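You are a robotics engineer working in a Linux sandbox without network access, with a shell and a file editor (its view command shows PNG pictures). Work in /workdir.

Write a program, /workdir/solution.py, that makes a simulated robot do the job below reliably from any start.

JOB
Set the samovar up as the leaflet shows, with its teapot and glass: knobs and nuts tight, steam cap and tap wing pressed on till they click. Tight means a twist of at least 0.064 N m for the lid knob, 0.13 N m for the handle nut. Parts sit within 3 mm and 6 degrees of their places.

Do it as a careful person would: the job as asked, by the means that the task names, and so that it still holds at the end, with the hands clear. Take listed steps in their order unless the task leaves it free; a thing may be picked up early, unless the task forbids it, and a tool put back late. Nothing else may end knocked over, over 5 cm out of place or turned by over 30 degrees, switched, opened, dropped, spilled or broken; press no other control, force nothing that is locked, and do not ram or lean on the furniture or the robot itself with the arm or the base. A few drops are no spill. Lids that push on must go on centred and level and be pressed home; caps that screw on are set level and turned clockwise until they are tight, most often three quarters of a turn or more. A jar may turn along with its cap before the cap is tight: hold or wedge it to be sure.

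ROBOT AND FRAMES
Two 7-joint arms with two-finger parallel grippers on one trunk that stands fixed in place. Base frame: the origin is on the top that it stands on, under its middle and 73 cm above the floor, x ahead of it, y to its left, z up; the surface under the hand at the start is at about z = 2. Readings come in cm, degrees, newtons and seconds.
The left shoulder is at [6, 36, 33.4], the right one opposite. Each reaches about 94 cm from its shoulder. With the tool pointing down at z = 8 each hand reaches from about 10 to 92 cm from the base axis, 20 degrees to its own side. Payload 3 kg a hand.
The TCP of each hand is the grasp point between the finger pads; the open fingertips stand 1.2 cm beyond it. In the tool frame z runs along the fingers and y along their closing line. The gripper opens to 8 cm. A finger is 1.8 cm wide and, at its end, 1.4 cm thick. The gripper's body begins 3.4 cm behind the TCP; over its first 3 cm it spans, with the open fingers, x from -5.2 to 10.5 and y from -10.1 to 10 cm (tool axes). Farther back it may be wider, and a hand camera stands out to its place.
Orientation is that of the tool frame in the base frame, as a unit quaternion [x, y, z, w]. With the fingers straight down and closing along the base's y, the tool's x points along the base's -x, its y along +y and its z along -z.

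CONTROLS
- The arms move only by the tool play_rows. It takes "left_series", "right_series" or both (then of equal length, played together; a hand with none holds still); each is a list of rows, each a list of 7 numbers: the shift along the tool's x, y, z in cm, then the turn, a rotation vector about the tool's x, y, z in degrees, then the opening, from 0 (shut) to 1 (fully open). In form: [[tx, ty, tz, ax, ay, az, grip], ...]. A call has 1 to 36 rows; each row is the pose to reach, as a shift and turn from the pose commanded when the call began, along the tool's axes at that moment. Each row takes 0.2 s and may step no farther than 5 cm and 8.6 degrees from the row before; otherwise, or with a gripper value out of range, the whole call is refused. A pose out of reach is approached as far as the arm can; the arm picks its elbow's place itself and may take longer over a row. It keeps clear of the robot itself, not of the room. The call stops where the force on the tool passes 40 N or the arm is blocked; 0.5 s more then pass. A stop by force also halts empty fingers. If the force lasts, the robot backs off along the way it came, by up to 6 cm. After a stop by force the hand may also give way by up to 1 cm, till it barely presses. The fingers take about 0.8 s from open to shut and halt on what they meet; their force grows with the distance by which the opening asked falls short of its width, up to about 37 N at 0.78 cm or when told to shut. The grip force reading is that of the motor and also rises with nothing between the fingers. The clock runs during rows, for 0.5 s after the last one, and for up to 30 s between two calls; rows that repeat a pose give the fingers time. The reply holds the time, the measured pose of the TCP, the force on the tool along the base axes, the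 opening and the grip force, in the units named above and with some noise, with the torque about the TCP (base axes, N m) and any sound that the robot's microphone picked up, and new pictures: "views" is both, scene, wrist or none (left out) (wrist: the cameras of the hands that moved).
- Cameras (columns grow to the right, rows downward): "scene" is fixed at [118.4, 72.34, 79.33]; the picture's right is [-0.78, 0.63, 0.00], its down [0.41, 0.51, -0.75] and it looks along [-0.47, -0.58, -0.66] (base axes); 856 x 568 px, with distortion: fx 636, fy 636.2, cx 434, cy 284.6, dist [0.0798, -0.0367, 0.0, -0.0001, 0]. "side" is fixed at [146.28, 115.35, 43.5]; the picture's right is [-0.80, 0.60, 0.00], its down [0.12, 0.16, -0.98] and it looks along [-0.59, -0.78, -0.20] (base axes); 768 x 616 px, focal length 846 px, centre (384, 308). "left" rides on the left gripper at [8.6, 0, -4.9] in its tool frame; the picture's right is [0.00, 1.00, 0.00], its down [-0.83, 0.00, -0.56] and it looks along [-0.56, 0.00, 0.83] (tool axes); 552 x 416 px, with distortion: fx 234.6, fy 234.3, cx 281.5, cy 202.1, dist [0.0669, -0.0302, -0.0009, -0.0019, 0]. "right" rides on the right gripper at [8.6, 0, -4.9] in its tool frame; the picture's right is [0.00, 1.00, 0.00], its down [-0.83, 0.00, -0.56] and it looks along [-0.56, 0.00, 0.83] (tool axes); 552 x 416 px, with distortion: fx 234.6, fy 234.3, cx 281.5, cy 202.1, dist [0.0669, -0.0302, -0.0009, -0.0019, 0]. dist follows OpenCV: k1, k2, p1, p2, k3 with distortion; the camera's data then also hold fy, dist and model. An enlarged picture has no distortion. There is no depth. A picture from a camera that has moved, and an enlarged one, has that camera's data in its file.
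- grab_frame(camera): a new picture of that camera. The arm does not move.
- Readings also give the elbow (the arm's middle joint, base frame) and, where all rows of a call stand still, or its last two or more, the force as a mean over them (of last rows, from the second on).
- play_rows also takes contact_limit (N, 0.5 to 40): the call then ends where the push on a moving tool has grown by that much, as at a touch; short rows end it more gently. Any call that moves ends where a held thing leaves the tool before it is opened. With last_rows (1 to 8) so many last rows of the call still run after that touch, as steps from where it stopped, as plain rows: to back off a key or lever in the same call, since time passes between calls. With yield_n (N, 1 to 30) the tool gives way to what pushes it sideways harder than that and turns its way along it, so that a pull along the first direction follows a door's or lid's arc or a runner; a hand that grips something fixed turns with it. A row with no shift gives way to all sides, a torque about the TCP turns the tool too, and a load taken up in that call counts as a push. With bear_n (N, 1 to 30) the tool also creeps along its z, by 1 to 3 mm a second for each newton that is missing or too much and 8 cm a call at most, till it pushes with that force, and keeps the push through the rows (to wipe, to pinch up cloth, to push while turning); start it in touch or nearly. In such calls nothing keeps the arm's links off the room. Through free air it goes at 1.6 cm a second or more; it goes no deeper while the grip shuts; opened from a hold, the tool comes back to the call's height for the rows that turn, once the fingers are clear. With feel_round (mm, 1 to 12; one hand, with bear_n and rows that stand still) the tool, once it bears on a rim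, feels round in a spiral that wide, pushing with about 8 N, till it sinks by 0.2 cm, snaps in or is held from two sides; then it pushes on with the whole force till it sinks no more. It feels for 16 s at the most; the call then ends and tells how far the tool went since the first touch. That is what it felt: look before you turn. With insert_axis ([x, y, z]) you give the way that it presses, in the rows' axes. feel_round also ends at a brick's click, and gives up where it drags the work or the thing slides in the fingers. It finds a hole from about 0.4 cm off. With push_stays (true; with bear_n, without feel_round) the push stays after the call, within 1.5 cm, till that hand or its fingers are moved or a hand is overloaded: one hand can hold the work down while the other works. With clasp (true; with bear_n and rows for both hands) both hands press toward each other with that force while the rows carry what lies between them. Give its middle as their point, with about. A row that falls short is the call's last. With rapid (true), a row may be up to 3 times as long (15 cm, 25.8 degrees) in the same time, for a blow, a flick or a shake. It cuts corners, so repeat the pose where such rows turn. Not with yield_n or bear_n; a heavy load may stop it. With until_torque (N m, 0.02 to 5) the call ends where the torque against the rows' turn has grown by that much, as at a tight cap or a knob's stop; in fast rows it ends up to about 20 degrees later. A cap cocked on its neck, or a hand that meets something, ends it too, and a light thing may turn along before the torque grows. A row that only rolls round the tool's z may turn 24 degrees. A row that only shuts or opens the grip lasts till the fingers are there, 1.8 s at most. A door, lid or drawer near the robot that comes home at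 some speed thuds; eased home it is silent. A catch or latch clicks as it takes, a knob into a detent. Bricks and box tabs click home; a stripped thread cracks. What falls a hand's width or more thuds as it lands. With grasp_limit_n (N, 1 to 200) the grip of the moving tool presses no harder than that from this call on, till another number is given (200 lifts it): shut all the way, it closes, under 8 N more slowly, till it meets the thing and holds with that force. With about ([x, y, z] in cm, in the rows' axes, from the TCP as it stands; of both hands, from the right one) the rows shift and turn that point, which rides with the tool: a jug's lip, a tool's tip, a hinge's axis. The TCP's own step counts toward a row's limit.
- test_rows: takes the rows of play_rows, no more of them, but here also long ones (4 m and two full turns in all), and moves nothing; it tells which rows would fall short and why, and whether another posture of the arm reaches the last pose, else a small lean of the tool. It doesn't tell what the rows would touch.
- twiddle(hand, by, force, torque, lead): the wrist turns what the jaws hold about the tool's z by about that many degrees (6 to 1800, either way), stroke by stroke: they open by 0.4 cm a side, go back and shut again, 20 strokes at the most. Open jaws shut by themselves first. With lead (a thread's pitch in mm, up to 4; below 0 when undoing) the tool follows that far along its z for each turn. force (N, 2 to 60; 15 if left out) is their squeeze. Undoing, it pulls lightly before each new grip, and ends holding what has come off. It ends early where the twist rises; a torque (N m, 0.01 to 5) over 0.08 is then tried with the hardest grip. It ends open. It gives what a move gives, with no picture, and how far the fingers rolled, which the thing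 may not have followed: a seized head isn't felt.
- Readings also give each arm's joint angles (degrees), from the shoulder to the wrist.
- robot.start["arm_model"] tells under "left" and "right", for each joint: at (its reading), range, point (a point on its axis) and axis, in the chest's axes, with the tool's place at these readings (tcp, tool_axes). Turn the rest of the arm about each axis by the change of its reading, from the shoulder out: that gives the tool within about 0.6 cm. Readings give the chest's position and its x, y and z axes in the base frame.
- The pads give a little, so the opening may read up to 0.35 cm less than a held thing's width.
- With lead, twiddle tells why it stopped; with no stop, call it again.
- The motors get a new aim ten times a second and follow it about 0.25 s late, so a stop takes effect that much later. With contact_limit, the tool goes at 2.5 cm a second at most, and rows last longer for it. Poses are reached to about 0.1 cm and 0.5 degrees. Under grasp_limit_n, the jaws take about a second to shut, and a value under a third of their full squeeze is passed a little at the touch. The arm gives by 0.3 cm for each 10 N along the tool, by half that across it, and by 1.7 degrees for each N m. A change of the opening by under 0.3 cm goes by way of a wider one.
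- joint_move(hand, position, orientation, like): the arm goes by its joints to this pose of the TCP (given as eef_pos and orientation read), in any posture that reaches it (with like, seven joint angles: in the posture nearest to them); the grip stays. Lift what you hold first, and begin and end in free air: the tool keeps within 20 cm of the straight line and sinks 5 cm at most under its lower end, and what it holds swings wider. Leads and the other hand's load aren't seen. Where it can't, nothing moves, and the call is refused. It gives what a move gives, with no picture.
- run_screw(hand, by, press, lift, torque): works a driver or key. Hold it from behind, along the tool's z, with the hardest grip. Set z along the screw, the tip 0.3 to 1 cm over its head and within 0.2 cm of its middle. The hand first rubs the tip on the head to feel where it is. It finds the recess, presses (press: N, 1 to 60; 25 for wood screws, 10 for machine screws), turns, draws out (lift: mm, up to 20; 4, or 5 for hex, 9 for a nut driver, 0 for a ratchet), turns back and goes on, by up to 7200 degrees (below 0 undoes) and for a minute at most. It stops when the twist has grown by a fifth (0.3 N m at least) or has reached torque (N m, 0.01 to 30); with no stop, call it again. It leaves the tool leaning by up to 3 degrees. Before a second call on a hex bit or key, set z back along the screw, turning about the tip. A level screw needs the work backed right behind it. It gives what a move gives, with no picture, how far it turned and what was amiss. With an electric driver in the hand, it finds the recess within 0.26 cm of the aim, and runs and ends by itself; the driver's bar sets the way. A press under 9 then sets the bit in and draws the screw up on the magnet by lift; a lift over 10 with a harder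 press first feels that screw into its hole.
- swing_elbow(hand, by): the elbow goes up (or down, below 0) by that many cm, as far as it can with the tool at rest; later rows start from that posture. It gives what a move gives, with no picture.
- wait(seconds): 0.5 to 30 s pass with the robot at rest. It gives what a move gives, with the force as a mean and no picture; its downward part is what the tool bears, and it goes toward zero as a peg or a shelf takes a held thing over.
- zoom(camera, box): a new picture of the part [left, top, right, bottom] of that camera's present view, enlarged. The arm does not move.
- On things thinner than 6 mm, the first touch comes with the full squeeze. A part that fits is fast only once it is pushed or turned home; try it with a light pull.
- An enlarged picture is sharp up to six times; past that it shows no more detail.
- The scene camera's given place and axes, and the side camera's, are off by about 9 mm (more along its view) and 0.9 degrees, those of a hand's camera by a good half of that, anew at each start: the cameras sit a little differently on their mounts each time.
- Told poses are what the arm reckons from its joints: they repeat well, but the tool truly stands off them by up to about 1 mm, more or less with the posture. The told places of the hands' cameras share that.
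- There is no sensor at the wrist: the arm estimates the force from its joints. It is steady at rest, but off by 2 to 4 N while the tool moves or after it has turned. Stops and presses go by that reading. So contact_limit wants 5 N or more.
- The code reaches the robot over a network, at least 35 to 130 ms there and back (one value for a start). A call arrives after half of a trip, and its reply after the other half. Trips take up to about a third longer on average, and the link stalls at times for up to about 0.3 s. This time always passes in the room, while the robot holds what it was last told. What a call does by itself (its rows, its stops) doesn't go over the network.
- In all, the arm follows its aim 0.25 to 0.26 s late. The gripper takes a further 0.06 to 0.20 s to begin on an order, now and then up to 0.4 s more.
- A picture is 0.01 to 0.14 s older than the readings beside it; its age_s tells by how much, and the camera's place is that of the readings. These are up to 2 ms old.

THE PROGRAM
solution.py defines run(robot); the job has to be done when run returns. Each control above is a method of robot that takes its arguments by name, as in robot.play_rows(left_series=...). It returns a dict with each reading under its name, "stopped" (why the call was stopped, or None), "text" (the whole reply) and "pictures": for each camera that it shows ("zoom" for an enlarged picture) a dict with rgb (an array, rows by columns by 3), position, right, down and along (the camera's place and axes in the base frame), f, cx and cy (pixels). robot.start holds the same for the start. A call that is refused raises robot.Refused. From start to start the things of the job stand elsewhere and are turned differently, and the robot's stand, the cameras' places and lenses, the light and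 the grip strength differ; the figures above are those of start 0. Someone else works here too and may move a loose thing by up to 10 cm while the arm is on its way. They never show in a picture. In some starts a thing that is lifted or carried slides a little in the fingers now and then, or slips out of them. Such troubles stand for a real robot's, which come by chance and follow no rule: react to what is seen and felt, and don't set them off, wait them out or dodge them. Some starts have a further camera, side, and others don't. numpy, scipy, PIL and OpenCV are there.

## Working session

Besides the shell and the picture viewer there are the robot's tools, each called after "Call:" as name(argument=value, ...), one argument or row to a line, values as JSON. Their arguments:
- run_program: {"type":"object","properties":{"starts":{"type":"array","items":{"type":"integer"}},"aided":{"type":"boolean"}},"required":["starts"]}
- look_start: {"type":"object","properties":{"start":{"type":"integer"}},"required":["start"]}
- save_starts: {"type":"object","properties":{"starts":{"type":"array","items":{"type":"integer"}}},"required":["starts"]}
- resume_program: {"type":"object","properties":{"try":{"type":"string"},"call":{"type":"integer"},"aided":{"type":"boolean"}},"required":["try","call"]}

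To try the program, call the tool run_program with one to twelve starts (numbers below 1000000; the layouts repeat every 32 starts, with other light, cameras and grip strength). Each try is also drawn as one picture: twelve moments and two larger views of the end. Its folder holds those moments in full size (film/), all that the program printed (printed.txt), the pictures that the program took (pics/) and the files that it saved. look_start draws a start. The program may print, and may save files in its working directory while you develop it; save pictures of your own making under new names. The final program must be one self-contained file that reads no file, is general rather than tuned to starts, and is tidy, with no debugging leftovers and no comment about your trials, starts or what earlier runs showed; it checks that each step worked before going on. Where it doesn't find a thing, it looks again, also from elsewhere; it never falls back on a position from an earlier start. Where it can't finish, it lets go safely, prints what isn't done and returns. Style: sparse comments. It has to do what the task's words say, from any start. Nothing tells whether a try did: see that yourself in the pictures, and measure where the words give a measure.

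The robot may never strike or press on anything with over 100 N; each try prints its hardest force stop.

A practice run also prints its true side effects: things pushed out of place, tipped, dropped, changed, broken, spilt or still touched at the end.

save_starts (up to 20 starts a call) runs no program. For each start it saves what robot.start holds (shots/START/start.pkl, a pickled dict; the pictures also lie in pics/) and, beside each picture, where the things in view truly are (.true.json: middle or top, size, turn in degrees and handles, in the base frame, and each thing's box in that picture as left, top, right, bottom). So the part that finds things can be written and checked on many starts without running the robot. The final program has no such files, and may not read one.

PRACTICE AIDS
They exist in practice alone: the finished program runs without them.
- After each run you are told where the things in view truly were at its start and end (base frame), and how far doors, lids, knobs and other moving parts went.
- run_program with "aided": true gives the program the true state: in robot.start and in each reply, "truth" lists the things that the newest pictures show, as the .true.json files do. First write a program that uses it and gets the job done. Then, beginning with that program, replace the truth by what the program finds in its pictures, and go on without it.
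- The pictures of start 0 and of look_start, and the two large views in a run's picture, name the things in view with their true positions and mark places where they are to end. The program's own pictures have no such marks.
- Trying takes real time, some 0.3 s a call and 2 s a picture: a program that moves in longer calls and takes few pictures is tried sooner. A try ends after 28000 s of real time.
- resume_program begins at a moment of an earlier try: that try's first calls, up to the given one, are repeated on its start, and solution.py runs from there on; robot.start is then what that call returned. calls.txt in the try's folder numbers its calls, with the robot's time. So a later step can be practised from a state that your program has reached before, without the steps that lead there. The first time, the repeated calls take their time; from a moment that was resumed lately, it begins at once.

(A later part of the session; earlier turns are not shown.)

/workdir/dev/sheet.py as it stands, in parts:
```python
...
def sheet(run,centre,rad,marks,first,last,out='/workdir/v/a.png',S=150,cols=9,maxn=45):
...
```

```bash
cd /workdir/dev; python -c "
from sheet import sheet
sheet('/workdir/runs/042_start21193',(68.4,3.6,19.5),8,[(68.4,8.0,19.5),(68.4,3.6,19.5)],130,650,S=200,cols=7,maxn=42)
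"
```

```text
85
```

View /workdir/v/a.png

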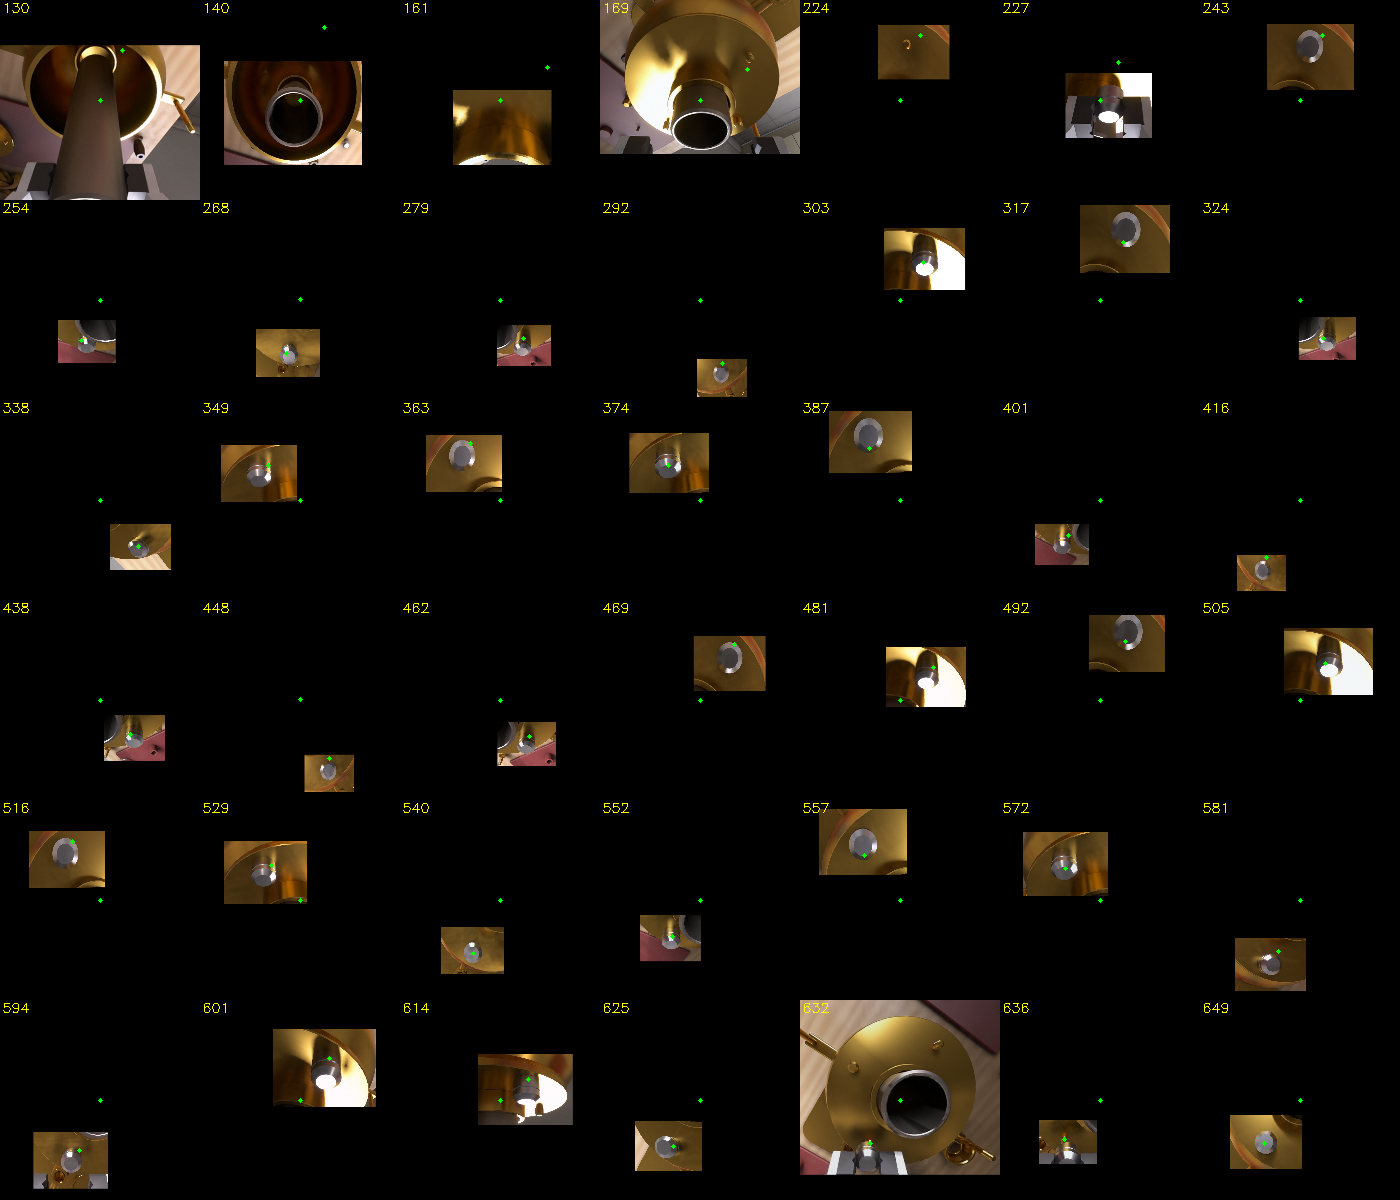

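```bash
cd /workdir/runs/042_start21193/pics; python -c "
import cv2,numpy as np
ts=[]
for n in (149,151,162,169,171,177,179,224,226,632,634,636):
    im=cv2.imread(f'{n}_zoom.png'); im=cv2.resize(im,(440,330)); cv2.putText(im,str(n),(4,16),0,.6,(0,255,255),2); ts.append(im)
cv2.imwrite('/workdir/v/a.png',np.vstack([np.hstack(ts[i:i+3]) for i in range(0,12,3)]))
"
```

```text
(no output)
```

View /workdir/v/a.png

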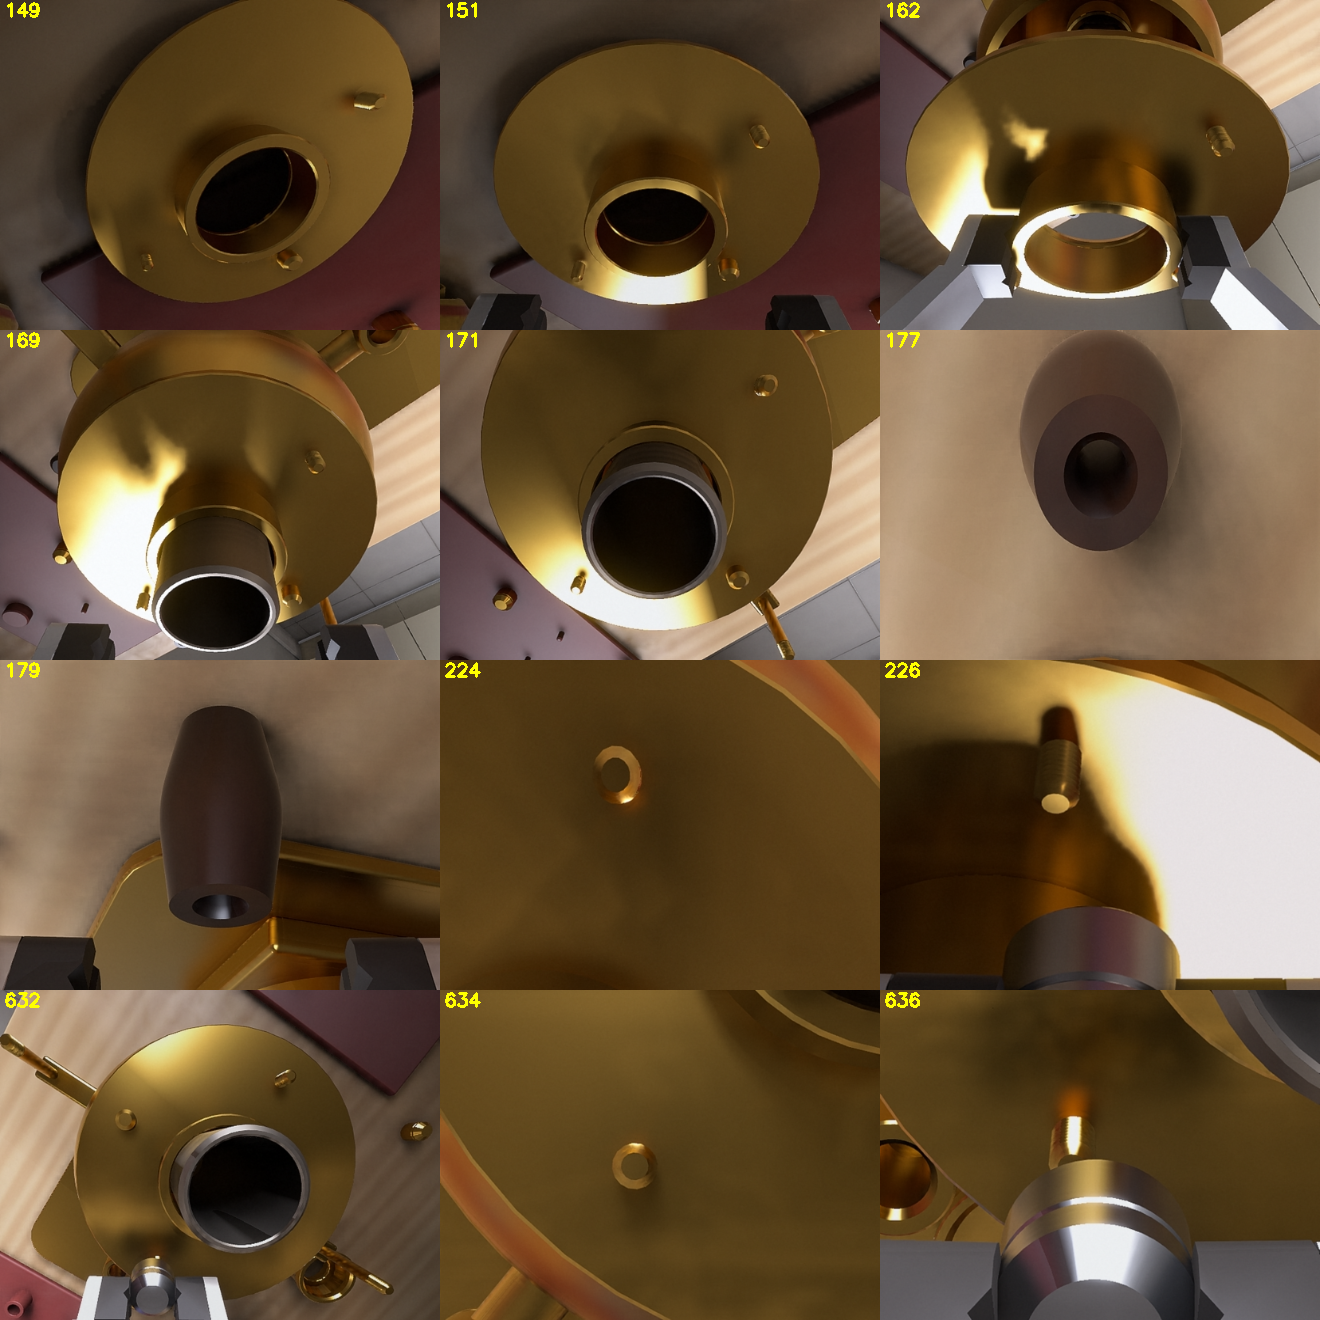

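```bash
cd /workdir; cat src/e_vision.py src/i_find.py
```

```text
# ---------------------------------------------------------------- pictures and edge fitting

class View:
    """An undistorted picture with its camera's pose."""

    def __init__(self, picture, camera=None):
        rgb, self.f = picture["rgb"], picture["f"]
        self.centre = np.array([picture["cx"], picture["cy"]]) - 0.5
        if "dist" in picture:
            K = np.array([[self.f, 0, self.centre[0]], [0, self.f, self.centre[1]], [0, 0, 1]])
            rgb = cv2.undistort(rgb, K + np.diag([0, picture["fy"] - self.f, 0]), np.array(picture["dist"], float), None, K)
        self.rgb, self.size = rgb, np.array(rgb.shape[1::-1])
        self.camera = told_camera(picture) if camera is None else camera
        self.fingers = []

    @property
    def eye(self):
        return self.camera[:3, 3]

    def project(self, P):
        Q = (P - self.eye) @ self.camera[:3, :3]
        return Q[..., :2] * (self.f / np.maximum(Q[..., 2:], 0.1)) + self.centre

    def shows(self, uv, margin=3):
        return ((uv >= margin) & (uv <= self.size - 1 - margin)).all(-1)

    def scale(self, point):
        return self.f / max((point - self.eye) @ self.camera[:3, 2], 3.0)

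    def colours(self, P):
        """Logarithmic colour at each point; NaN outside the picture."""
        uv = self.project(P)
        u, v = np.moveaxis(np.clip(uv + 0.5, 0, self.size - 1).astype(int), -1, 0)
        return np.where(self.shows(uv, 0)[..., None], np.log(self.rgb[v, u].astype(np.float32) + 4), np.float32("nan"))

    def profiles(self, uv, normals, reach):
        """Strength of edges that run across each normal, at each pixel along it."""
        low, high = np.maximum(uv.min(0) - reach - 4, 0).astype(int), (uv.max(0) + reach + 6).astype(int)
        at = (uv[:, None] - low + normals[:, None] * np.arange(-reach, reach + 1)[:, None]).astype(np.float32)
        slopes = gradients(self.rgb[low[1]:high[1], low[0]:high[0]])
        gx, gy = (cv2.remap(g, at[..., 0], at[..., 1], cv2.INTER_LINEAR) for g in slopes)
        nx, ny = normals[:, 0, None, None], normals[:, 1, None, None]
        return np.maximum(norm(gx * nx + gy * ny) - 1.3 * norm(gy * nx - gx * ny), 0)


def gradients(rgb):
    tone = cv2.GaussianBlur(np.log(rgb.astype(np.float32) + 25), (0, 0), 0.8)
    return cv2.Scharr(tone, -1, 1, 0, scale=1 / 32), cv2.Scharr(tone, -1, 0, 1, scale=1 / 32)


def told_camera(picture):
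    axes = np.c_[picture["right"], picture["down"], picture["along"]]
    return pose(Rotation.from_matrix(axes).as_matrix(), picture["position"])


def sight(view, shape, T, others=(), spacing=5):
    """The edges of a shape at T that the view shows past the other things, in the base frame."""
    step = max(spacing / view.scale(apply(T, shape.middle)), shape.radius / 90)
    P, D = shape.edges(apply(inv(T), view.eye), step)
    P, D = apply(T, P), D @ T[:3, :3].T
    seen = view.shows(view.project(P))
    for other, place in [*others, *view.fingers]:
        if not other.clear and seen.any():
            back = inv(place)
            seen[seen] = ~other.hides(apply(back, P[seen]), apply(back, view.eye))
    return P[seen], D[seen]


class Match:
    """The picture's edges near a model's edges, and how a small motion about the pivot shifts the model's."""

    def __init__(self, view, P, D, pivot, reach):
        self.scale = view.scale(P.mean(0))
        self.reach = int(np.clip(reach * self.scale, 4, 90)) + 2
        uv = view.project(P)
        normals = unit(view.project(P + 0.01 * D) - uv)[:, ::-1] * [1, -1]
        pull = np.stack([dot(view.project(P + 0.01 * e) - uv, normals) for e in np.eye(3)], 1) * 100
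        self.J = np.c_[pull, np.radians(np.cross(P - pivot, pull))]
        g = view.profiles(uv, normals, self.reach)
        before, here, after = g[:, :-2], g[:, 1:-1], g[:, 2:]
        self.ridge = np.where((here >= before) & (here > after), np.maximum(here - 0.004, 0) / (here + 0.035), 0)
        rows, best = np.arange(len(g))[:, None], np.argsort(-self.ridge, 1)[:, :6]
        fine = (after - before) / np.maximum(2 * (2 * here - before - after), 1e-6)
        self.offsets = best + 1 - self.reach + np.clip(fine[rows, best], -0.5, 0.5)
        self.strength = self.ridge[rows, best]

    def votes(self, motions, blur):
        width = max(blur * self.scale, 1.0)
        s = np.arange(-self.reach, self.reach + 1)
        field = (self.strength[..., None] ** 2 * np.exp(-0.5 * ((s - self.offsets[..., None]) / width) ** 2)).max(1)
        some = np.arange(0, len(field), 1 + len(field) // 300)
        at = np.clip(self.J[some] @ motions.T + self.reach + 0.5, 0, 2 * self.reach).astype(int)
        return field[some[:, None], at].mean(0) * len(field)

    def equations(self, motion, blur):
        width = max(blur * self.scale, 0.9)
        residual = self.offsets - (self.J @ motion)[:, None]
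        w = self.strength ** 2 * np.exp(-0.5 * (residual / width) ** 2)
        w /= (w.sum(1, keepdims=True) + 0.25) * width ** 2
        return self.J.T @ (self.J * w.sum(1)[:, None]), self.J.T @ (w * self.offsets).sum(1)

    def support(self, motion):
        residual = self.offsets - (self.J @ motion)[:, None]
        return (self.strength * np.exp(-0.5 * (residual / max(0.035 * self.scale, 1.0)) ** 2)).max(1)


def freedom(shift, turn=0.0, axes=np.eye(3)):
    """Likely motions as columns: so far along and so many degrees about each of the axes."""
    sizes = np.r_[np.broadcast_to(shift, 3), np.broadcast_to(turn, 3)]
    return (np.kron(np.eye(2), axes) * sizes)[:, sizes > 0]


def fit(members, T, views, free, reach, others=(), rounds=3):
    """Moves a rigid group of (shape, pose within the group) onto the views' edges. Gives the pose and its support."""
    support = 0.0
    pivot = apply(T @ members[0][1], members[0][0].middle)
    gone = np.zeros(free.shape[1])
    for turn in range(rounds):
        placed = [(shape, T @ place) for shape, place in members]
        matches = []
        for view in views:
            P, D = map(np.vstack, zip(*[sight(view, *m, [*others, *(o for o in placed if o is not m)]) for m in placed]))
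            if len(P) > 10:
                matches.append(Match(view, P, D, pivot, reach))
        if not matches:
            return T, 0.0
        x, blur = np.zeros(free.shape[1]), reach / 2
        if turn == 0:
            tries = np.random.default_rng(0).normal(size=(2500, len(x))) * np.linspace(0, 1, 2500)[:, None] ** 0.3
            blur = reach / 6
            x = tries[np.argmax(sum(m.votes(tries @ free.T, blur) for m in matches) * (1 - 0.004 * dot(tries, tries)))]
        for width in np.geomspace(min(blur, 0.1), 0.022, 14):
            A, b = map(sum, zip(*[m.equations(free @ x, width) for m in matches]))
            x = np.linalg.solve(free.T @ A @ free / 20 + np.eye(len(x)), free.T @ b / 20 - gone)
        gone += x
        motion = free @ x
        support = np.concatenate([m.support(motion) for m in matches]).mean()
        R = Rotation.from_rotvec(motion[3:], degrees=True).as_matrix()
        T = pose(R, pivot + motion[:3] - R @ pivot) @ T
        pivot = pivot + motion[:3]
        reach = max(reach / 3, 0.12)
    return T, support


def best_of(fits):
    return max(fits, key=lambda found: found[1])


def alone(shape):
    return [(shape, np.eye(4))]


def fingers(tool, gap):
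    return [(FINGER, tool @ pose(rot("z", a)) @ pose(p=(0, gap / 2, 0))) for a in (0, 180)]
# ---------------------------------------------------------------- finding things

BY_SIZE = [["teapot", "lid", "tube"], ["crown", "potlid", "strainer", "holder", "glass"],
           ["grip", "wing", "spindle", "knob", "nut", "cap"]]
# A find with less credit than this has to beat all other guesses, in every attitude.
SURE = 0.78
REDNESS, YELLOWNESS = np.float32([1, -2, 1]), np.float32([0, 1, -1])
TINTS = {**dict.fromkeys(SHAPES, (-0.1, 0.45)), **dict.fromkeys(["teapot", "potlid"], (-1.5, -0.15)),
         **dict.fromkeys(["body", "lid", "crown", "wing", "spindle", "nut"], (0.65, 2.5))}


def middle_value(stack):
    """The median along the first axis, leaving out NaN."""
    stack = np.sort(stack, 0)
    return np.take_along_axis(stack, np.isfinite(stack).sum(0, keepdims=True) // 2, 0)[0]


@functools.lru_cache(None)
def template(shape, solids, direction):
    P, D = shape.edges(shape.middle + 42 * unit(direction), shape.radius / 9, solids)
    some = np.linspace(0, len(P) - 1, min(len(P), 40)).astype(int)
    return P[some] - shape.middle, D[some]


class EdgeMap:
    """How much better than by chance a view bears out an edge of each direction at each spot."""

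    def __init__(self, view, point):
        self.view = view
        shrink = min(1.0, 11 / view.scale(point))
        gx, gy = gradients(cv2.resize(view.rgb, None, fx=shrink, fy=shrink, interpolation=cv2.INTER_AREA))
        a, b = dot(gx, gx) - dot(gy, gy), 2 * dot(gx, gy)
        slope, normal = np.sqrt(np.hypot(a, b)), np.arctan2(b, a) / 2
        v, u = np.indices(slope.shape, np.float32)
        beside = [cv2.remap(slope, u + s * np.cos(normal), v + s * np.sin(normal), cv2.INTER_LINEAR) for s in (1, -1)]
        grain = 0.002 + 2 * float(np.median(slope[::4, ::4]))
        ridge = np.where(slope >= np.maximum(*beside), np.maximum(slope - grain, 0) / (slope + 0.015), 0)
        layers = []
        for k in range(8):
            near = cv2.dilate(ridge * (np.abs(np.cos(normal - k * np.pi / 8)) > 0.945), np.ones((3, 3), np.uint8))
            near = cv2.resize(np.maximum(near, 0.6 * cv2.dilate(near, np.ones((3, 3), np.uint8))), None, fx=0.5, fy=0.5)
            layers.append(near - cv2.blur(near, (11, 11)))
        self.layers = (100 * np.stack(layers, -1)).astype(np.int8)
        self.shrink, self.strong = shrink / 2, self.layers.max(-1) > 33
        self.open = np.pad(np.ones(np.array(self.layers.shape[:2]) - 2, np.uint8), 1)
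        for shape, T in view.fingers:
            self.cover(shape, T)

    def cells(self, P, offsets=np.zeros((1, 3))):
        """The flat index of the cell that shows each point, moved by each offset."""
        view, (rows, columns) = self.view, self.open.shape
        lens = view.camera[:3, :3] @ np.c_[np.r_[np.eye(2) * view.f, [view.centre + 0.5]] * self.shrink, UP]
        u, v, w = (np.add.outer(a, b) for a, b in zip(np.float32(offsets @ lens).T, np.float32((P - view.eye) @ lens).T))
        return (v / w).clip(0, rows - 1).astype(np.int32) * columns + (u / w).clip(0, columns - 1).astype(np.int32)

    def cover(self, shape, T):
        """Takes a known thing out of the picture."""
        for solid, hull in zip(shape.solids, shape.hulls):
            outline = cv2.convexHull((self.view.project(apply(T, hull.points[hull.vertices])) * self.shrink).round().astype(np.int32))
            if solid is not getattr(shape, "sheet", None):
                cv2.fillConvexPoly(self.open, outline, 0)
            cv2.polylines(self.open, [outline], True, 0, 2)
        self.layers *= self.open[..., None].view(np.int8)

    def busy(self, P):
        density = cv2.blur(self.strong * self.open * np.float32(1), (23, 23))
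        cells = self.cells(P)[0]
        return (density.take(cells) > 0.07) * self.open.take(cells), self.open.take(cells)

    def agreement(self, shape, solids, R, middles):
        """For the shape's middle at each place: the evidence for its outline, and how much of that is in sight."""
        sums = np.zeros((2, len(middles)))
        inside = np.flatnonzero(self.view.shows(self.view.project(middles), -20))
        directions = np.round(4 * unit(self.view.eye - middles[inside]) @ R).astype(int)
        _, firsts, group = np.unique(directions @ [81, 9, 1], return_index=True, return_inverse=True)
        for k, first in enumerate(firsts):
            P, D = (A @ R.T for A in template(shape, solids, tuple(directions[first])))
            some = inside[group == k]
            run = self.view.project(middles[some[0]] + P + 0.01 * D) - self.view.project(middles[some[0]] + P)
            layer = np.round(np.arctan2(run[:, 0], -run[:, 1]) * 8 / np.pi).astype(np.int32) % 8
            cells = self.cells(middles[some], P)
            sums[:, some] = self.layers.take(cells * 8 + layer[:, None]).sum(0) / 100, self.open.take(cells).sum(0)
        return sums / 40


def leanings(tilts, step, span=360):
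    return [rot(level(turn), tilt) for tilt in tilts for turn in np.arange(0.0, span, step)]


class Finder:
    """Searches views of a part of the table for the things that the scene lacks."""

    def __init__(self, scene, views, low, high):
        self.scene, self.hints = scene, []
        self.spots = grid(np.arange(low[0], min(high[0], TABLE_EDGE + 2), 0.35), np.arange(low[1], high[1], 0.35), [TABLE + 1.5])
        self.maps = [EdgeMap(v, v.eye + v.camera[:3, 2] * (TABLE - v.eye[2]) / min(v.camera[2, 2], -0.3)) for v in views]
        self.cover(scene.things)

    def cover(self, things):
        for edges, thing in itertools.product(self.maps, things):
            edges.cover(thing.shape, thing.T)
        busy, seen = np.sum([edges.busy(self.spots) for edges in self.maps], 0)
        self.busy = self.spots[busy > 0.55 * seen]

    def score(self, shape, solids, R, middles):
        evidence, seen = sum(edges.agreement(shape, solids, R, middles) for edges in self.maps)
        return evidence / (seen + 0.6)

    def resting(self, shape, R, spots):
        """The shape's middle where it would rest over each spot."""
        if isinstance(shape, Deck):
            return spots * [1, 1, 0] + UP * TABLE + shape.middle
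        P = (shape.cloud - shape.middle) @ R.T
        feet = P[np.unique((P @ (0.12 * level(np.arange(0, 360, 45.0)) - UP).T).argmax(0))]
        return np.c_[spots[:, :2], (self.scene.ground(spots[:, None] + feet) - feet[:, 2]).max(1)]

    def guesses(self, name, stage, spots, count):
        shape, found = SHAPES[name], []
        solids = shape.solids if name == "wing" else shape.core
        for R, spin in itertools.product(attitudes(name, stage), range(0, 180, 30 if name == "wing" else 180)):
            R = R @ rot("z", spin)
            middles = self.resting(shape, R, spots)
            scores = self.score(shape, solids, R, middles)
            for _ in range(min(count, len(scores))):
                i = scores.argmax()
                found.append((scores[i], R, middles[i]))
                scores[norm(middles - middles[i]) < 1.5] = -1
        kept = []
        for score, R, middle in sorted(found, key=lambda f: -f[0]):
            if len(kept) < count and not any(norm(middle - m) < 1.5 and angle(R[:, 2], S[:, 2]) < 40 for _, S, m in kept):
                kept.append((score, R, middle))
        return [self.weigh(Thing(name, pose(R, middle - R @ shape.middle))) for score, R, middle in kept if score > 0.05]

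    def spun(self, shape, T):
        turns = rot("z", np.arange(0, 360, min(6, 35 / shape.radius)))
        middle = apply(T, [shape.middle])
        return T @ pose(max(turns, key=lambda R: self.score(shape, shape.trim, T[:3, :3] @ R, middle)[0]))

    def showing(self, thing):
        """For each place that was looked from, the view that shows the most of the thing."""
        cloud, best = thing.cloud[::7], {}
        for share, view in sorted(((m.open.take(m.cells(cloud)).mean(), m.view) for m in self.maps), key=lambda s: s[0]):
            if share > 0.35:
                best[tuple(view.eye.round())] = view
        return list(best.values())

    def weigh(self, thing):
        """Fits a guess to the views and notes how credible it is."""
        shape = thing.shape
        if shape.trim:
            thing.T = self.spun(shape, thing.T)
        views = self.showing(thing)
        free = freedom([0.2, 0.2, 0], [0, 0, 1]) if thing.name == "body" else freedom(0.22, [6, 6, 4 * bool(shape.trim)], thing.T[:3, :3])
        thing.T, support = fit(alone(shape), thing.T, views, free, 0.7, self.scene.others())
        thing.credit = 0.0
        if support and thing.middle[0] < TABLE_EDGE + 1.5 and self.scene.room(np.r_[thing.middle[:2], TABLE], -15) > 0:
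            tint = middle_value(np.concatenate([view.colours(thing.cloud) for view in views]) @ YELLOWNESS)
            score = self.score(shape, shape.solids, thing.T[:3, :3], thing.middle[None])[0]
            credit = support + score - abs(tint - np.clip(tint, *TINTS[thing.name]))
            doubts = sum(name == thing.name and norm(place - thing.middle) < shape.radius + 1 for name, place in self.scene.refuted)
            thing.credit = min(credit, 0.5 + (credit - 0.5) * 0.6 ** doubts)
        return thing

    def shaken(self, thing):
        """The most credible pose near a doubtful one, for things that lean on others or hang over an edge."""
        middle = pose(p=thing.shape.middle)
        for size in (22, 15, 9):
            if 0.3 < thing.credit < 0.7 and thing.loose:
                poses = [thing.T @ middle @ pose(rot(axis, turn)) @ inv(middle) for axis in "xyz" for turn in (size, -size)]
                poses += [shifted(thing.T, UP * rise / 24) for rise in (size, -size)]
                thing = max([thing, *(self.weigh(Thing(thing.name, T)) for T in poses)], key=lambda t: t.credit)
        return thing

    def second_thoughts(self, thing):
        """The most credible of all the ways that the thing could rest in about its place."""
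        spots = self.spots[norm(self.spots[:, :2] - thing.middle[:2]) < 1.5]
        rivals = [g for stage in (1, 2) if thing.credit < 0.75 and thing.loose for g in self.guesses(thing.name, stage, spots, stage)]
        thing = max([thing, *rivals], key=lambda t: t.credit - 0.02 * (t is not thing))
        rivals = [self.weigh(Thing(thing.name, thing.T @ thing.shape.flip))] if thing.tilt > 45 else []
        return max([thing, *rivals], key=lambda t: t.credit)

    def search(self, names, guesses):
        """Adds to the scene those of the named things that it lacks and the views show."""
        for stage, enough in enumerate((SURE, SURE, 0.5)):
            for name in filter(self.scene.lacks, names):
                spots = self.spots if SHAPES[name].radius > 7.5 else self.busy
                guesses += self.guesses(name, stage, spots, self.scene.lacks(name) + 2 + stage)
            found = []
            for thing in sorted(guesses, key=lambda t: -t.credit):
                if stage == 2 and self.scene.lacks(thing.name) and not self.scene.taken(thing):
                    thing = self.shaken(thing)
                if thing.credit > enough and self.scene.lacks(thing.name) and not self.scene.taken(thing):
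                    found.append(self.second_thoughts(thing))
                    self.scene.things.append(found[-1])
            if found:
                self.cover(found)
        self.hints += [t for t in guesses if self.scene.lacks(t.name) and t.credit > 0.25 and not self.scene.taken(t)]


def attitudes(name, stage):
    """The ways that a thing may rest: upright, then leaning, then lying or upside down."""
    step = 360 / np.ceil(7 * SHAPES[name].radius + 8)
    lying = leanings({"lid": [], "wing": [100, 125], "potlid": [130]}.get(name, [90]), step, 180 if name in REVERSIBLE else 360)
    return [[np.eye(3)], leanings([9], 60) + leanings([18], 36), lying + [DOWN] * (name not in REVERSIBLE)][stage]


def find_mats(views):
    P = grid(np.arange(40, 96, 0.25), np.arange(-64, 64, 0.25), [MAT]).reshape(224, 512, 3)
    red = middle_value([view.colours(P) @ REDNESS for view in views]) > 0.3
    _, labels, stats, _ = cv2.connectedComponentsWithStats(cv2.morphologyEx(np.uint8(red), cv2.MORPH_OPEN, np.ones((7, 7))))
    patches = [P[labels == k][:, :2] for k in np.argsort(-stats[1:, cv2.CC_STAT_AREA])[:2] + 1]
    for name, patch in zip(("peg mat", "cup mat"), sorted(patches, key=lambda p: p[:, 1].mean())):
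        centre, (a, b), turn = cv2.minAreaRect(np.float32(patch))
        T = pose(rot("z", wrap(2 * turn + 180 * (a < b)) / 2), (*centre, TABLE))
        yield Thing(name, fit(alone(SHAPES[name]), T, views, freedom([0.5, 0.4, 0], [0, 0, 1.5]), 1.2)[0])


def find_wall(views, mat):
    """The wall stands just beyond the table's right edge."""
    across = np.arange(-72, mat.T[1, 3] - 13, 0.25)
    P = grid(np.arange(66, 86, 0.5), across, [TABLE]).reshape(-1, len(across), 3)
    tint = middle_value(middle_value([view.colours(P) @ YELLOWNESS for view in views]))
    return across[np.nan_to_num(tint[2:] - tint[:-2]).argmax() + 1] - 1.2


def true_up(arms, views, scene):
    """Turns each camera about its TCP and shifts the mats and the body till all views of them agree."""
    for reach in (0.5, 0.25):
        matches = []
        for (i, thing), view in itertools.product(enumerate(scene.things), views):
            P, D = sight(view, thing.shape, thing.T, scene.others(thing), 7)
            if len(P) > 10:
                B = np.zeros((6, 2 + len(scene.things), 3))
                B[3:, arms.index(view.arm)] = 0.4 * view.tool[:3, :3]
                B[:, 2 + i] = freedom([0.3, 0.3, 0], [0, 0, 0.5])
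                B[:3, 2 + i, 2] = np.radians(0.5) * np.cross(UP, view.tool[:3, 3] - thing.middle)
                matches.append((Match(view, P, D, view.tool[:3, 3], reach), B.reshape(6, -1)))
        x = np.zeros(6 + 3 * len(scene.things))
        for width in np.geomspace(reach / 2, 0.06, 8):
            terms = [(B, *match.equations(B @ x, width)) for match, B in matches]
            x = np.linalg.solve(20 * np.eye(len(x)) + sum(B.T @ A @ B for B, A, _ in terms), sum(B.T @ b for B, _, b in terms))
        for arm, turn in zip(arms, x.reshape(-1, 3)):
            arm.mount = pose(rot(turn, -0.4 * norm(turn))) @ arm.mount
        for thing, (dx, dy, turn) in zip(scene.things, x.reshape(-1, 3)[2:]):
            thing.T = shifted(thing.T @ pose(rot("z", 0.5 * turn)), [0.3 * dx, 0.3 * dy, 0])
        for view in views:
            view.camera = view.tool @ view.arm.mount
```

```bash
cd /workdir; cat src/b_shapes.py src/j_cell.py; cat dev/r7.py dev/lv.py; ls dev
```

```text
# ---------------------------------------------------------------- solids

class Outline:
    """A filled polygon, shrunk a little so that points on its border count as outside."""

    def __init__(self, polygon):
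        self.origin = polygon.min(0) - 0.1
        self.cell = 0.02
        size = np.ceil((polygon.max(0) + 0.1 - self.origin) / self.cell).astype(int)
        mask = np.zeros(size[::-1], np.uint8)
        cv2.fillPoly(mask, [np.round((polygon - self.origin) / self.cell).astype(np.int32)], 1)
        self.mask = cv2.erode(mask, np.ones((3, 3), np.uint8)) > 0

    def holds(self, a, b):
        i = np.clip((b - self.origin[1]) / self.cell + 0.5, 0, self.mask.shape[0] - 1).astype(int)
        j = np.clip((a - self.origin[0]) / self.cell + 0.5, 0, self.mask.shape[1] - 1).astype(int)
        return self.mask[i, j]


class Lathe:
    """A counter-clockwise (radius, height) profile turned about an upright axis."""

    def __init__(self, profile, at=(0, 0, 0)):
        self.profile, self.at = np.array(profile, float), np.array(at, float)
        self.legs = np.roll(self.profile, -1, 0) - self.profile
        self.normals = unit(self.legs[:, ::-1] * [1, -1])
        self.sharp = angle(self.normals, np.roll(self.normals, 1, 0)) > 30
        self.outline = Outline(self.profile - np.outer(self.profile[:, 0] == 0, [0.1, 0]))

    def holds(self, P):
        P = P - self.at
        return self.outline.holds(np.hypot(P[:, 0], P[:, 1]), P[:, 2])

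    def circles(self, profile, step):
        counts = np.maximum(2 * np.pi * profile[:, 0] / step, 5).round().astype(int)
        i = np.repeat(np.arange(len(profile)), counts)
        radial = level(np.concatenate([(np.arange(n) + 0.5) * 360 / n for n in counts]))
        return i, radial, radial * profile[i, :1] + UP * profile[i, 1:] + self.at

    def surface(self, step):
        rings = np.vstack([along_line([*self.profile, self.profile[0]], step)[0], self.profile[self.sharp]])
        return self.circles(rings, step)[2]

    def edges(self, eye, step):
        i, radial, P = self.circles(self.profile, step)
        towards = np.c_[dot(eye - P, radial), (eye - P)[:, 2]]
        front, behind = dot(towards, self.normals[i]) > 0, dot(towards, self.normals[i - 1]) > 0
        keep = ((front != behind) | (front & self.sharp[i])) & (self.profile[i, 0] > 0)
        found = [(P[keep], np.cross(UP, radial[keep]))]
        e = eye - self.at
        for (r, z), (dr, dz), (nr, nz) in zip(self.profile, self.legs, self.normals):
            over, under = nr * r - nz * (e[2] - z), nr * norm(e[:2])
            if abs(over) < abs(under) and 2 * r + dr > 0:
                for side in (1, -1):
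                    d = level(heading(e) + side * np.degrees(np.arccos(over / under)))
                    found.append(along_line(self.at + [d * r + UP * z, d * (r + dr) + UP * (z + dz)], step))
        return found


class Pipe:
    """A round bar along a path of (x, z, radius) in the plane y = 0."""

    def __init__(self, path):
        path = np.array(path, float)
        self.path = np.c_[path[:, 0], np.zeros(len(path)), path[:, 1:]]
        self.beads = along_line(self.path, 0.15)[0]
        self.tree = cKDTree(self.beads[:, :3])

    def holds(self, P):
        d, i = self.tree.query(P)
        return d < self.beads[i, 3] - 0.03

    def surface(self, step):
        beads, D = along_line(self.path, step)
        across = unit(np.cross(D[:, :3], [0, 1, 0]))
        return np.vstack([beads[:, :3] + beads[:, 3:] * (c * across + [0, s, 0]) for c, s, _ in level(np.arange(0, 360, 45.0))])

    def edges(self, eye, step):
        beads, D = along_line(self.path, step)
        side = unit(np.cross(D[:, :3], eye - beads[:, :3])) * beads[:, 3:]
        return [(beads[:, :3] + side, D[:, :3]), (beads[:, :3] - side, D[:, :3])]


class Slab:
    """A polygon drawn out from low to high along the last of three axes."""

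    def __init__(self, polygon, low, high, axes="xyz"):
        self.polygon, self.low, self.high = np.array(polygon, float), low, high
        self.axes = np.eye(3)[["xyz".index(a) for a in axes]]
        self.outline = Outline(self.polygon)
        legs = np.roll(self.polygon, -1, 0) - self.polygon
        self.corners = self.polygon[angle(legs, np.roll(legs, 1, 0)) > 50]

    def holds(self, P):
        P = P @ self.axes.T
        return self.outline.holds(P[:, 0], P[:, 1]) & (P[:, 2] > self.low + 0.02) & (P[:, 2] < self.high - 0.02)

    def loop(self, height, step):
        return along_line(np.array([(*p, height) for p in [*self.polygon, self.polygon[0]]]) @ self.axes, step)

    def surface(self, step):
        (a0, b0), (a1, b1) = self.polygon.min(0), self.polygon.max(0)
        faces = grid(np.arange(a0, a1, step), np.arange(b0, b1, step), [self.low, self.high])
        heights = np.linspace(self.low, self.high, 2 + int((self.high - self.low) / step))
        return np.vstack([faces[self.outline.holds(faces[:, 0], faces[:, 1])] @ self.axes, *[self.loop(h, step)[0] for h in heights]])

    def edges(self, eye, step):
        posts = [along_line(np.array([(*p, self.low), (*p, self.high)]) @ self.axes, step) for p in self.corners]
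        return [self.loop(self.low, step), self.loop(self.high, step), *posts]


class Shape:
    """A rigid thing made of solids. Its origin is the middle of its foot and z is its axis."""

    def __init__(self, *solids, clear=False, step=0.35):
        self.solids, self.clear = solids, clear
        self.core = tuple(s for s in solids if isinstance(s, Lathe) and not s.at.any())
        self.trim = tuple(s for s in solids if s not in self.core)
        clouds = [s.surface(step) for s in solids]
        self.boxes = [(c.min(0) - 0.15, c.max(0) + 0.15) for c in clouds]
        self.hulls = [ConvexHull(c) for c in clouds]
        self.cloud = np.vstack(clouds)
        self.low, self.high = self.cloud.min(0), self.cloud.max(0)
        self.height = self.high[2]
        self.middle = UP * self.height / 2
        self.foot = self.cloud[self.cloud[:, 2] < 0.05, 0].max()
        self.radius = norm(self.cloud - self.middle).max()
        self.flip = pose(rot("x", 180), 2 * self.middle)

    def holds(self, P):
        inside = np.zeros(len(P), bool)
        for solid, (low, high) in zip(self.solids, self.boxes):
            near = np.flatnonzero(((P > low) & (P < high)).all(1))
            inside[near] |= solid.holds(P[near])
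        return inside

    def wraps(self, P):
        """Which of the points lie in a solid or its hollow."""
        return np.any([(P @ hull.equations[:, :3].T + hull.equations[:, 3] < 0).all(1) for hull in self.hulls], 0)

    def hides(self, P, eye):
        """Which of the points this shape hides from the eye."""
        rays = unit(eye - P) + 1e-9
        t0, t1 = (self.low - 0.1 - P) / rays, (self.high + 0.1 - P) / rays
        near = np.maximum(np.minimum(t0, t1).max(1), 0)
        far = np.minimum(np.maximum(t0, t1).min(1), norm(eye - P))
        counts = np.maximum((far - near) / 0.13, 0).astype(int)
        i = np.repeat(np.arange(len(P)), counts)
        t = near[i] + 0.13 * (np.arange(len(i)) - (np.cumsum(counts) - counts)[i] + 0.5)
        return np.bincount(i, self.holds(P[i] + rays[i] * t[:, None]), len(P)) > 0

    def edges(self, eye, step, solids=None):
        """Points on the outline and creases that the eye sees, and the direction of the edge at each."""
        P, D = map(np.vstack, zip(*[e for s in solids or self.solids for e in s.edges(eye, step)]))
        seen = np.ones(len(P), bool) if self.clear else ~self.hides(P, eye)
        return P[seen], D[seen]


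class Deck(Shape):
    """A shape whose first solid is a flat sheet that other things can stand on."""

    def __init__(self, *solids):
        super().__init__(*solids, step=0.6)
        self.sheet = solids[0]
        self.cloud = self.cloud[~self.covers(self.cloud, -0.1) | (self.cloud[:, 2] > self.sheet.high + 0.01)]

    def covers(self, P, margin=0.0):
        low, high = self.sheet.polygon.min(0) - margin, self.sheet.polygon.max(0) + margin
        x, y = P[..., 0], P[..., 1]
        return (x > low[0]) & (x < high[0]) & (y > low[1]) & (y < high[1]) & (margin > 0 or self.sheet.outline.holds(x, y))


def turned(*profile, at=(0, 0, 0)):
    return Lathe([(0, profile[0][1]), *profile, (0, profile[-1][1])], at)


def oblong(x0, x1, y0, y1, corner=0.0):
    centres = [(x1 - corner, y1 - corner), (x0 + corner, y1 - corner), (x0 + corner, y0 + corner), (x1 - corner, y0 + corner)]
    arc = np.linspace(0, 90, 7 if corner else 1)
    return [c + corner * level(90 * k + a)[:2] for k, c in enumerate(centres) for a in arc]
# ---------------------------------------------------------------- moving about and looking

WORKTOP = np.array([[42.0, -60.0], [94.0, 56.0]])


class Cell:
    """Both arms at the table."""

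    def __init__(self, robot):
        self.arms = [Arm(robot, hand) for hand in HANDS]
        self.scene, self.sweeps, self.home = Scene(), 0, None

    @property
    def body(self):
        return self.scene.named("body")[0]

    def travel(self, arm, goal, work=None):
        """Takes the hand to the goal, and the arm into the posture that suits the work pose near it."""
        obstacles, work, step = self.scene.obstacles(arm.load), goal if work is None else work, 3.5 if arm.load else 4.8
        posture, _ = obstacles.posture(arm, work)
        if np.isinf(_): note("no posture", work[:3, 3], posture is None)  #DBG
        if posture is None:
            posture = arm.chain.follow(arm.joints, between(arm.tool, work, np.linspace(0, 1, 12)))[-1]
        posture = arm.chain.follow(posture, between(work, goal, np.linspace(0, 1, 4)))[-1]
        options = []
        for option in routes(arm, goal, posture, obstacles):
            options = sorted([*options, option], key=lambda o: o[0])
            if sum(o[0] <= 0 for o in options) > arm.balks:
                break
        lack, first, postures, last = options[arm.balks]
        if lack > 0: note("route fault", lack)  #DBG
        arm.balks = (arm.balks + 1) % 4
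        if lack > 3:
            raise Trouble(f"the {arm.hand} arm has no clear way")
        if len(first):
            arm.reach(*first, step=step, slack=1.0)
        for q in postures:
            arm.take_posture(q)
        arm.reach(*last, step=step / (1 + lack), slack=1.0)
        arm.balks = 0

    def park(self, arm):
        rest = pose(DOWN, (42, 7 + 49 * arm.side, 42))
        if norm(arm.tool[:3, 3] - rest[:3, 3]) > 2:
            self.travel(arm, rest)

    def go(self, arm, goal, work=None):
        self.park(self.arms[arm is self.arms[0]])
        self.travel(arm, goal, work)

    def station(self, eye, points):
        """Brings a hand's camera to the eye point, facing the points. Gives that arm, or None."""
        obstacles, options = self.scene.obstacles(), []
        for arm in self.arms:
            tools = []
            for turn, slant in itertools.product(range(0, 360, 15), (10, 18, 26, 34)):
                R = rot("z", turn) @ DOWN
                R = align(R @ rot("y", -slant) @ UP, unit(points - eye).mean(0)) @ R
                tools.append(pose(R, eye - R @ arm.mount[:3, 3]))
            for tool, q, strain in zip(tools, *arm.chain.solve(np.array(tools))):
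                change = attitude(arm, tool) - attitude(arm, arm.tool)
                effort = strain + angle(tool[:3, 2], -UP) / 30 + abs(change[3]) / 400 + norm(change[:3]) / 150
                options.append((effort - arm.side * eye[1] / 25 - 6 * arm.frames(tool, points).mean(), arm, tool, q))
        for cost, arm, tool, q in sorted(options, key=lambda o: o[0]):
            if np.isfinite(cost) and obstacles.headroom(arm, tool, 2) <= 0 and obstacles.leeway(arm, tool, q) > 2:
                with contextlib.suppress(Trouble):
                    self.go(arm, tool)
                    return arm
                break
        return None

    def sweep(self):
        """Views of the whole worktop, each patch from several sides, and from other places each time."""
        size = np.ptp(WORKTOP, axis=0) / [2, 4]
        square = grid([0, 0.5, 1], [0, 0.5, 1])
        patches = [np.c_[WORKTOP[0] + (cell + square) * size, np.full(9, TABLE + 1)] for cell in grid(range(2), range(4))]
        change = self.sweeps % 3
        eyes = [(42 + 5 * change, 15 - 5 * change, 47), (76 + 2 * change, 15 - 4 * change, 44), (76, 40 - 3 * change, 44), (42 + 6 * change, 40, 47)]
        views = []
        for side, (x, y, z) in itertools.product((-1, 1), eyes):
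            near = [patch for patch in patches if abs(patch[:, 1].mean() - y * side) < 33]
            arm = self.station(np.array([x, y * side, z + 2 * change]), np.vstack(near))
            views += [arm.view(patch) for patch in near if arm]
        self.sweeps += 1
        return views

    def circle(self, centre, radius):
        """Views of one patch from all round."""
        patch = centre * [1, 1, 0] + UP * MAT + radius * level(np.arange(0, 360, 45.0))
        views = []
        for bearing in (135, 45, -45, -135):
            eyes = (centre * [1, 1, 0] + out * level(bearing) - [back, 0, 0] + UP * (z + radius)
                    for out, back, z in ((13, 0, 24), (11, 3, 32), (8, 10, 26)))
            arm = next(filter(None, (self.station(eye, patch) for eye in eyes)), None)
            views += [arm.view(patch)] if arm else []
        return views

    def update(self, views, low, high, everything=False):
        """Checks the loose things within bounds against the views and seeks the missing. Gives doubtful finds."""
        scene = self.scene
        doubted = [t for t in scene.things if t.loose and (everything or ((low < t.middle[:2]) & (t.middle[:2] < high)).all())]
        scene.things = [t for t in scene.things if t not in doubted]
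        finder = Finder(scene, views, low, high)
        for names in BY_SIZE:
            likely = [t for t in doubted if t.name in names and (finder.weigh(t) if len(finder.showing(t)) > 1 else t).credit > 0.47]
            kept = [t for t in likely if t.credit > SURE or t.aboard]
            scene.things += kept
            finder.cover(kept)
            finder.search(names, [t for t in likely if t not in kept])
        for thing in scene.things:
            if thing.loose:
                scene.settle(thing)
        dbg_scene(self, doubted)  #DBG
        return sorted(finder.hints, key=lambda t: -t.credit)

    def locate(self):
        """Finds the mats, the body and the wall. Gives the views that it took."""
        views, fixed = self.sweep(), Scene()
        fixed.things += find_mats(views)
        finder = Finder(fixed, views, *WORKTOP)
        bodies = finder.guesses("body", 0, finder.spots, 3) + [finder.weigh(copy.copy(t)) for t in self.scene.named("body")]
        fixed.things += sorted((t for t in bodies if t.credit > 0.33), key=lambda t: t.credit)[-1:]
        if len(fixed.things) < 3:
            raise Trouble("the samovar's body or a mat was not found")
        true_up(self.arms, views, fixed)
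        if self.home is None:
            self.home = fixed.things[2].T
        else:
            self.scene.slide(fixed.things[2].T @ inv(self.body.T))
        self.scene.things = fixed.things + [t for t in self.scene.things if t.loose or t.fitted]
        self.scene.wall = find_wall(views, fixed.things[0])
        return views

    def survey(self):
        """Finds everything on the table."""
        views, wall = self.locate(), self.scene.wall
        for hint in self.update(views, (41, wall + 2), (94, wall + 120), True)[:5]:
            if self.scene.lacks(hint.name):
                self.look_around(hint.middle, hint.shape.radius + 4)

    def look_around(self, centre, radius):
        self.update(self.circle(centre, radius), centre[:2] - radius, centre[:2] + radius)

    def in_sight(self, arm, tool, points, *but):
        """The share of the points that the camera would see from this pose of the hand."""
        eye, seen = apply(tool, arm.mount[:3, 3]), arm.frames(tool, points)
        for shape, T in self.scene.others(arm.load, *but) + ([(arm.load.shape, tool @ arm.hold)] if arm.load else []):
            seen &= ~shape.hides(apply(inv(T), points), apply(inv(T), eye))
        return seen.mean()

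    def vantage(self, arm, hover, points, *but):
        """A pose near the hover pose that sees the points from another side, at best from straight above."""
        obstacles, eye, target = self.scene.obstacles(arm.load), apply(hover, arm.mount[:3, 3]), points.mean(0)
        over = (target - eye) * [1, 1, 0]
        best = (-np.inf, shifted(hover, 3 * UP))
        for shift in (over, 0.6 * over, *np.multiply.outer([7, 12], level(heading(over) + np.arange(0, 360, 60.0))).reshape(-1, 3)):
            tool = shifted(hover, shift)
            tool = shifted(tool, UP * max(1.5, obstacles.headroom(arm, tool, 1.2)))
            q, strain = obstacles.posture(arm, tool)
            if np.isfinite(strain) and obstacles.leeway(arm, tool, q) > 1:
                ray = apply(tool, arm.mount[:3, 3]) - target
                merit = min(angle(ray, eye - target), 25) / 10 - angle(ray, UP) / 40 - norm(ray) / 12 - strain
                best = max(best, (merit + 5 * self.in_sight(arm, tool, points, *but), tool), key=lambda option: option[0])
        return best[1]

    def approach(self, arm, hover, work, points, *but):
        """Views of the points from the side and then from the hover pose, where the hand stays."""
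        self.go(arm, self.vantage(arm, hover, points[::1 + len(points) // 24], *but))
        side = arm.view(points, 1.0)
        self.go(arm, hover, work)
        return [side, arm.view(points, 1.0)]
from r5 import *
def put(a,q,gap):
    q=np.array(q,float); T=a.chain.tool(q); h=a.hand
    a.readings[h+'_joint angles']=q; a.readings[h+'_eef_pos']=T[:3,3]; a.readings[h+'_orientation']=Rotation.from_matrix(T[:3,:3]).as_quat(); a.readings[h+'_finger_gap']=gap
# python lv.py RUN_DIR_GLOB i j k ... : montage of logged views with the fitted things drawn
from dbg import *
def load(d):
    V={}; f=open(d+'/views.pkl','rb')
    while True:
        try: k,i,x=pickle.load(f)
        except Exception: return V
        if k=='view': V[i]=x
        elif i in V: V[i]['things']+=x
def rundir(a): return sorted(glob.glob('/workdir/runs/'+('*_start%s'%a if a.isdigit() else a)))[-1]
if __name__=='__main__':
    args=[a for a in sys.argv[1:] if '=' not in a]; o=dict(a.split('=') for a in sys.argv[1:] if '=' in a)
    ims=[]; labels=[]
    for a in args:
        if ':' in a: d,a=a.split(':'); V=load(rundir(d))
        for i in (range(int(a.split('-')[0]),int(a.split('-')[1])+1) if '-' in a else [int(a)]):
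            v=logview(V[i]); things=[] if 'raw' in o else [(SHAPES[n],T) for n,T in V[i]['scene']] if 'scene' in o else v.things
            ims.append(draw(v,things,k=float(o.get('k',1)),spacing=7,gamma=float(o.get('g',.6)))); labels.append('%s:%d'%(d,i))
    mont(ims,int(o.get('c',min(len(ims),3))),'/workdir/v/a.png',float(o.get('s',.75)),labels)
__pycache__
b0.pkl
base0.py
build.py
bundle.py
d1.py
d2.py
d3.py
d4.py
d5.py
d6.py
dbg.py
ed.py
exp1.py
f1.py
final_038.py
final_042.py
frozen
he0.pkl
hooks.py
jv.py
lc
leaf.pkl
lg
lv.py
m1.py
m10.py
m11.py
m12.py
m13.py
m14.py
m15.py
m16.py
m2.py
m3.py
m4.py
m5.py
m6.py
m7.py
m8.py
m9.py
mats.pkl
mock.py
mont.py
o1
o2
p1.py
p2.py
prof.py
q1.py
q2.py
q3.py
r1.py
r10.py
r11.py
r12.py
r2.py
r3.py
r4.py
r5.py
r6.py
r7.py
r8.py
r9.py
scene0.pkl
scene1.pkl
scene10.pkl
scene12.pkl
scene13.pkl
scene14.pkl
scene15.pkl
scene16.pkl
scene18.pkl
scene2.pkl
scene21.pkl
scene22.pkl
scene23.pkl
scene24.pkl
scene25.pkl
scene26.pkl
scene27.pkl
scene28.pkl
scene29.pkl
scene3.pkl
scene30.pkl
scene31.pkl
scene4.pkl
scene7.pkl
scene8.pkl
scene9.pkl
sheet.py
show.py
sm
sol.py
state_a.pkl
state_b.pkl
state_c.pkl
state_d.pkl
state_e.pkl
state_f.pkl
t1.py
t2.py
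truth.py
tune.py
```

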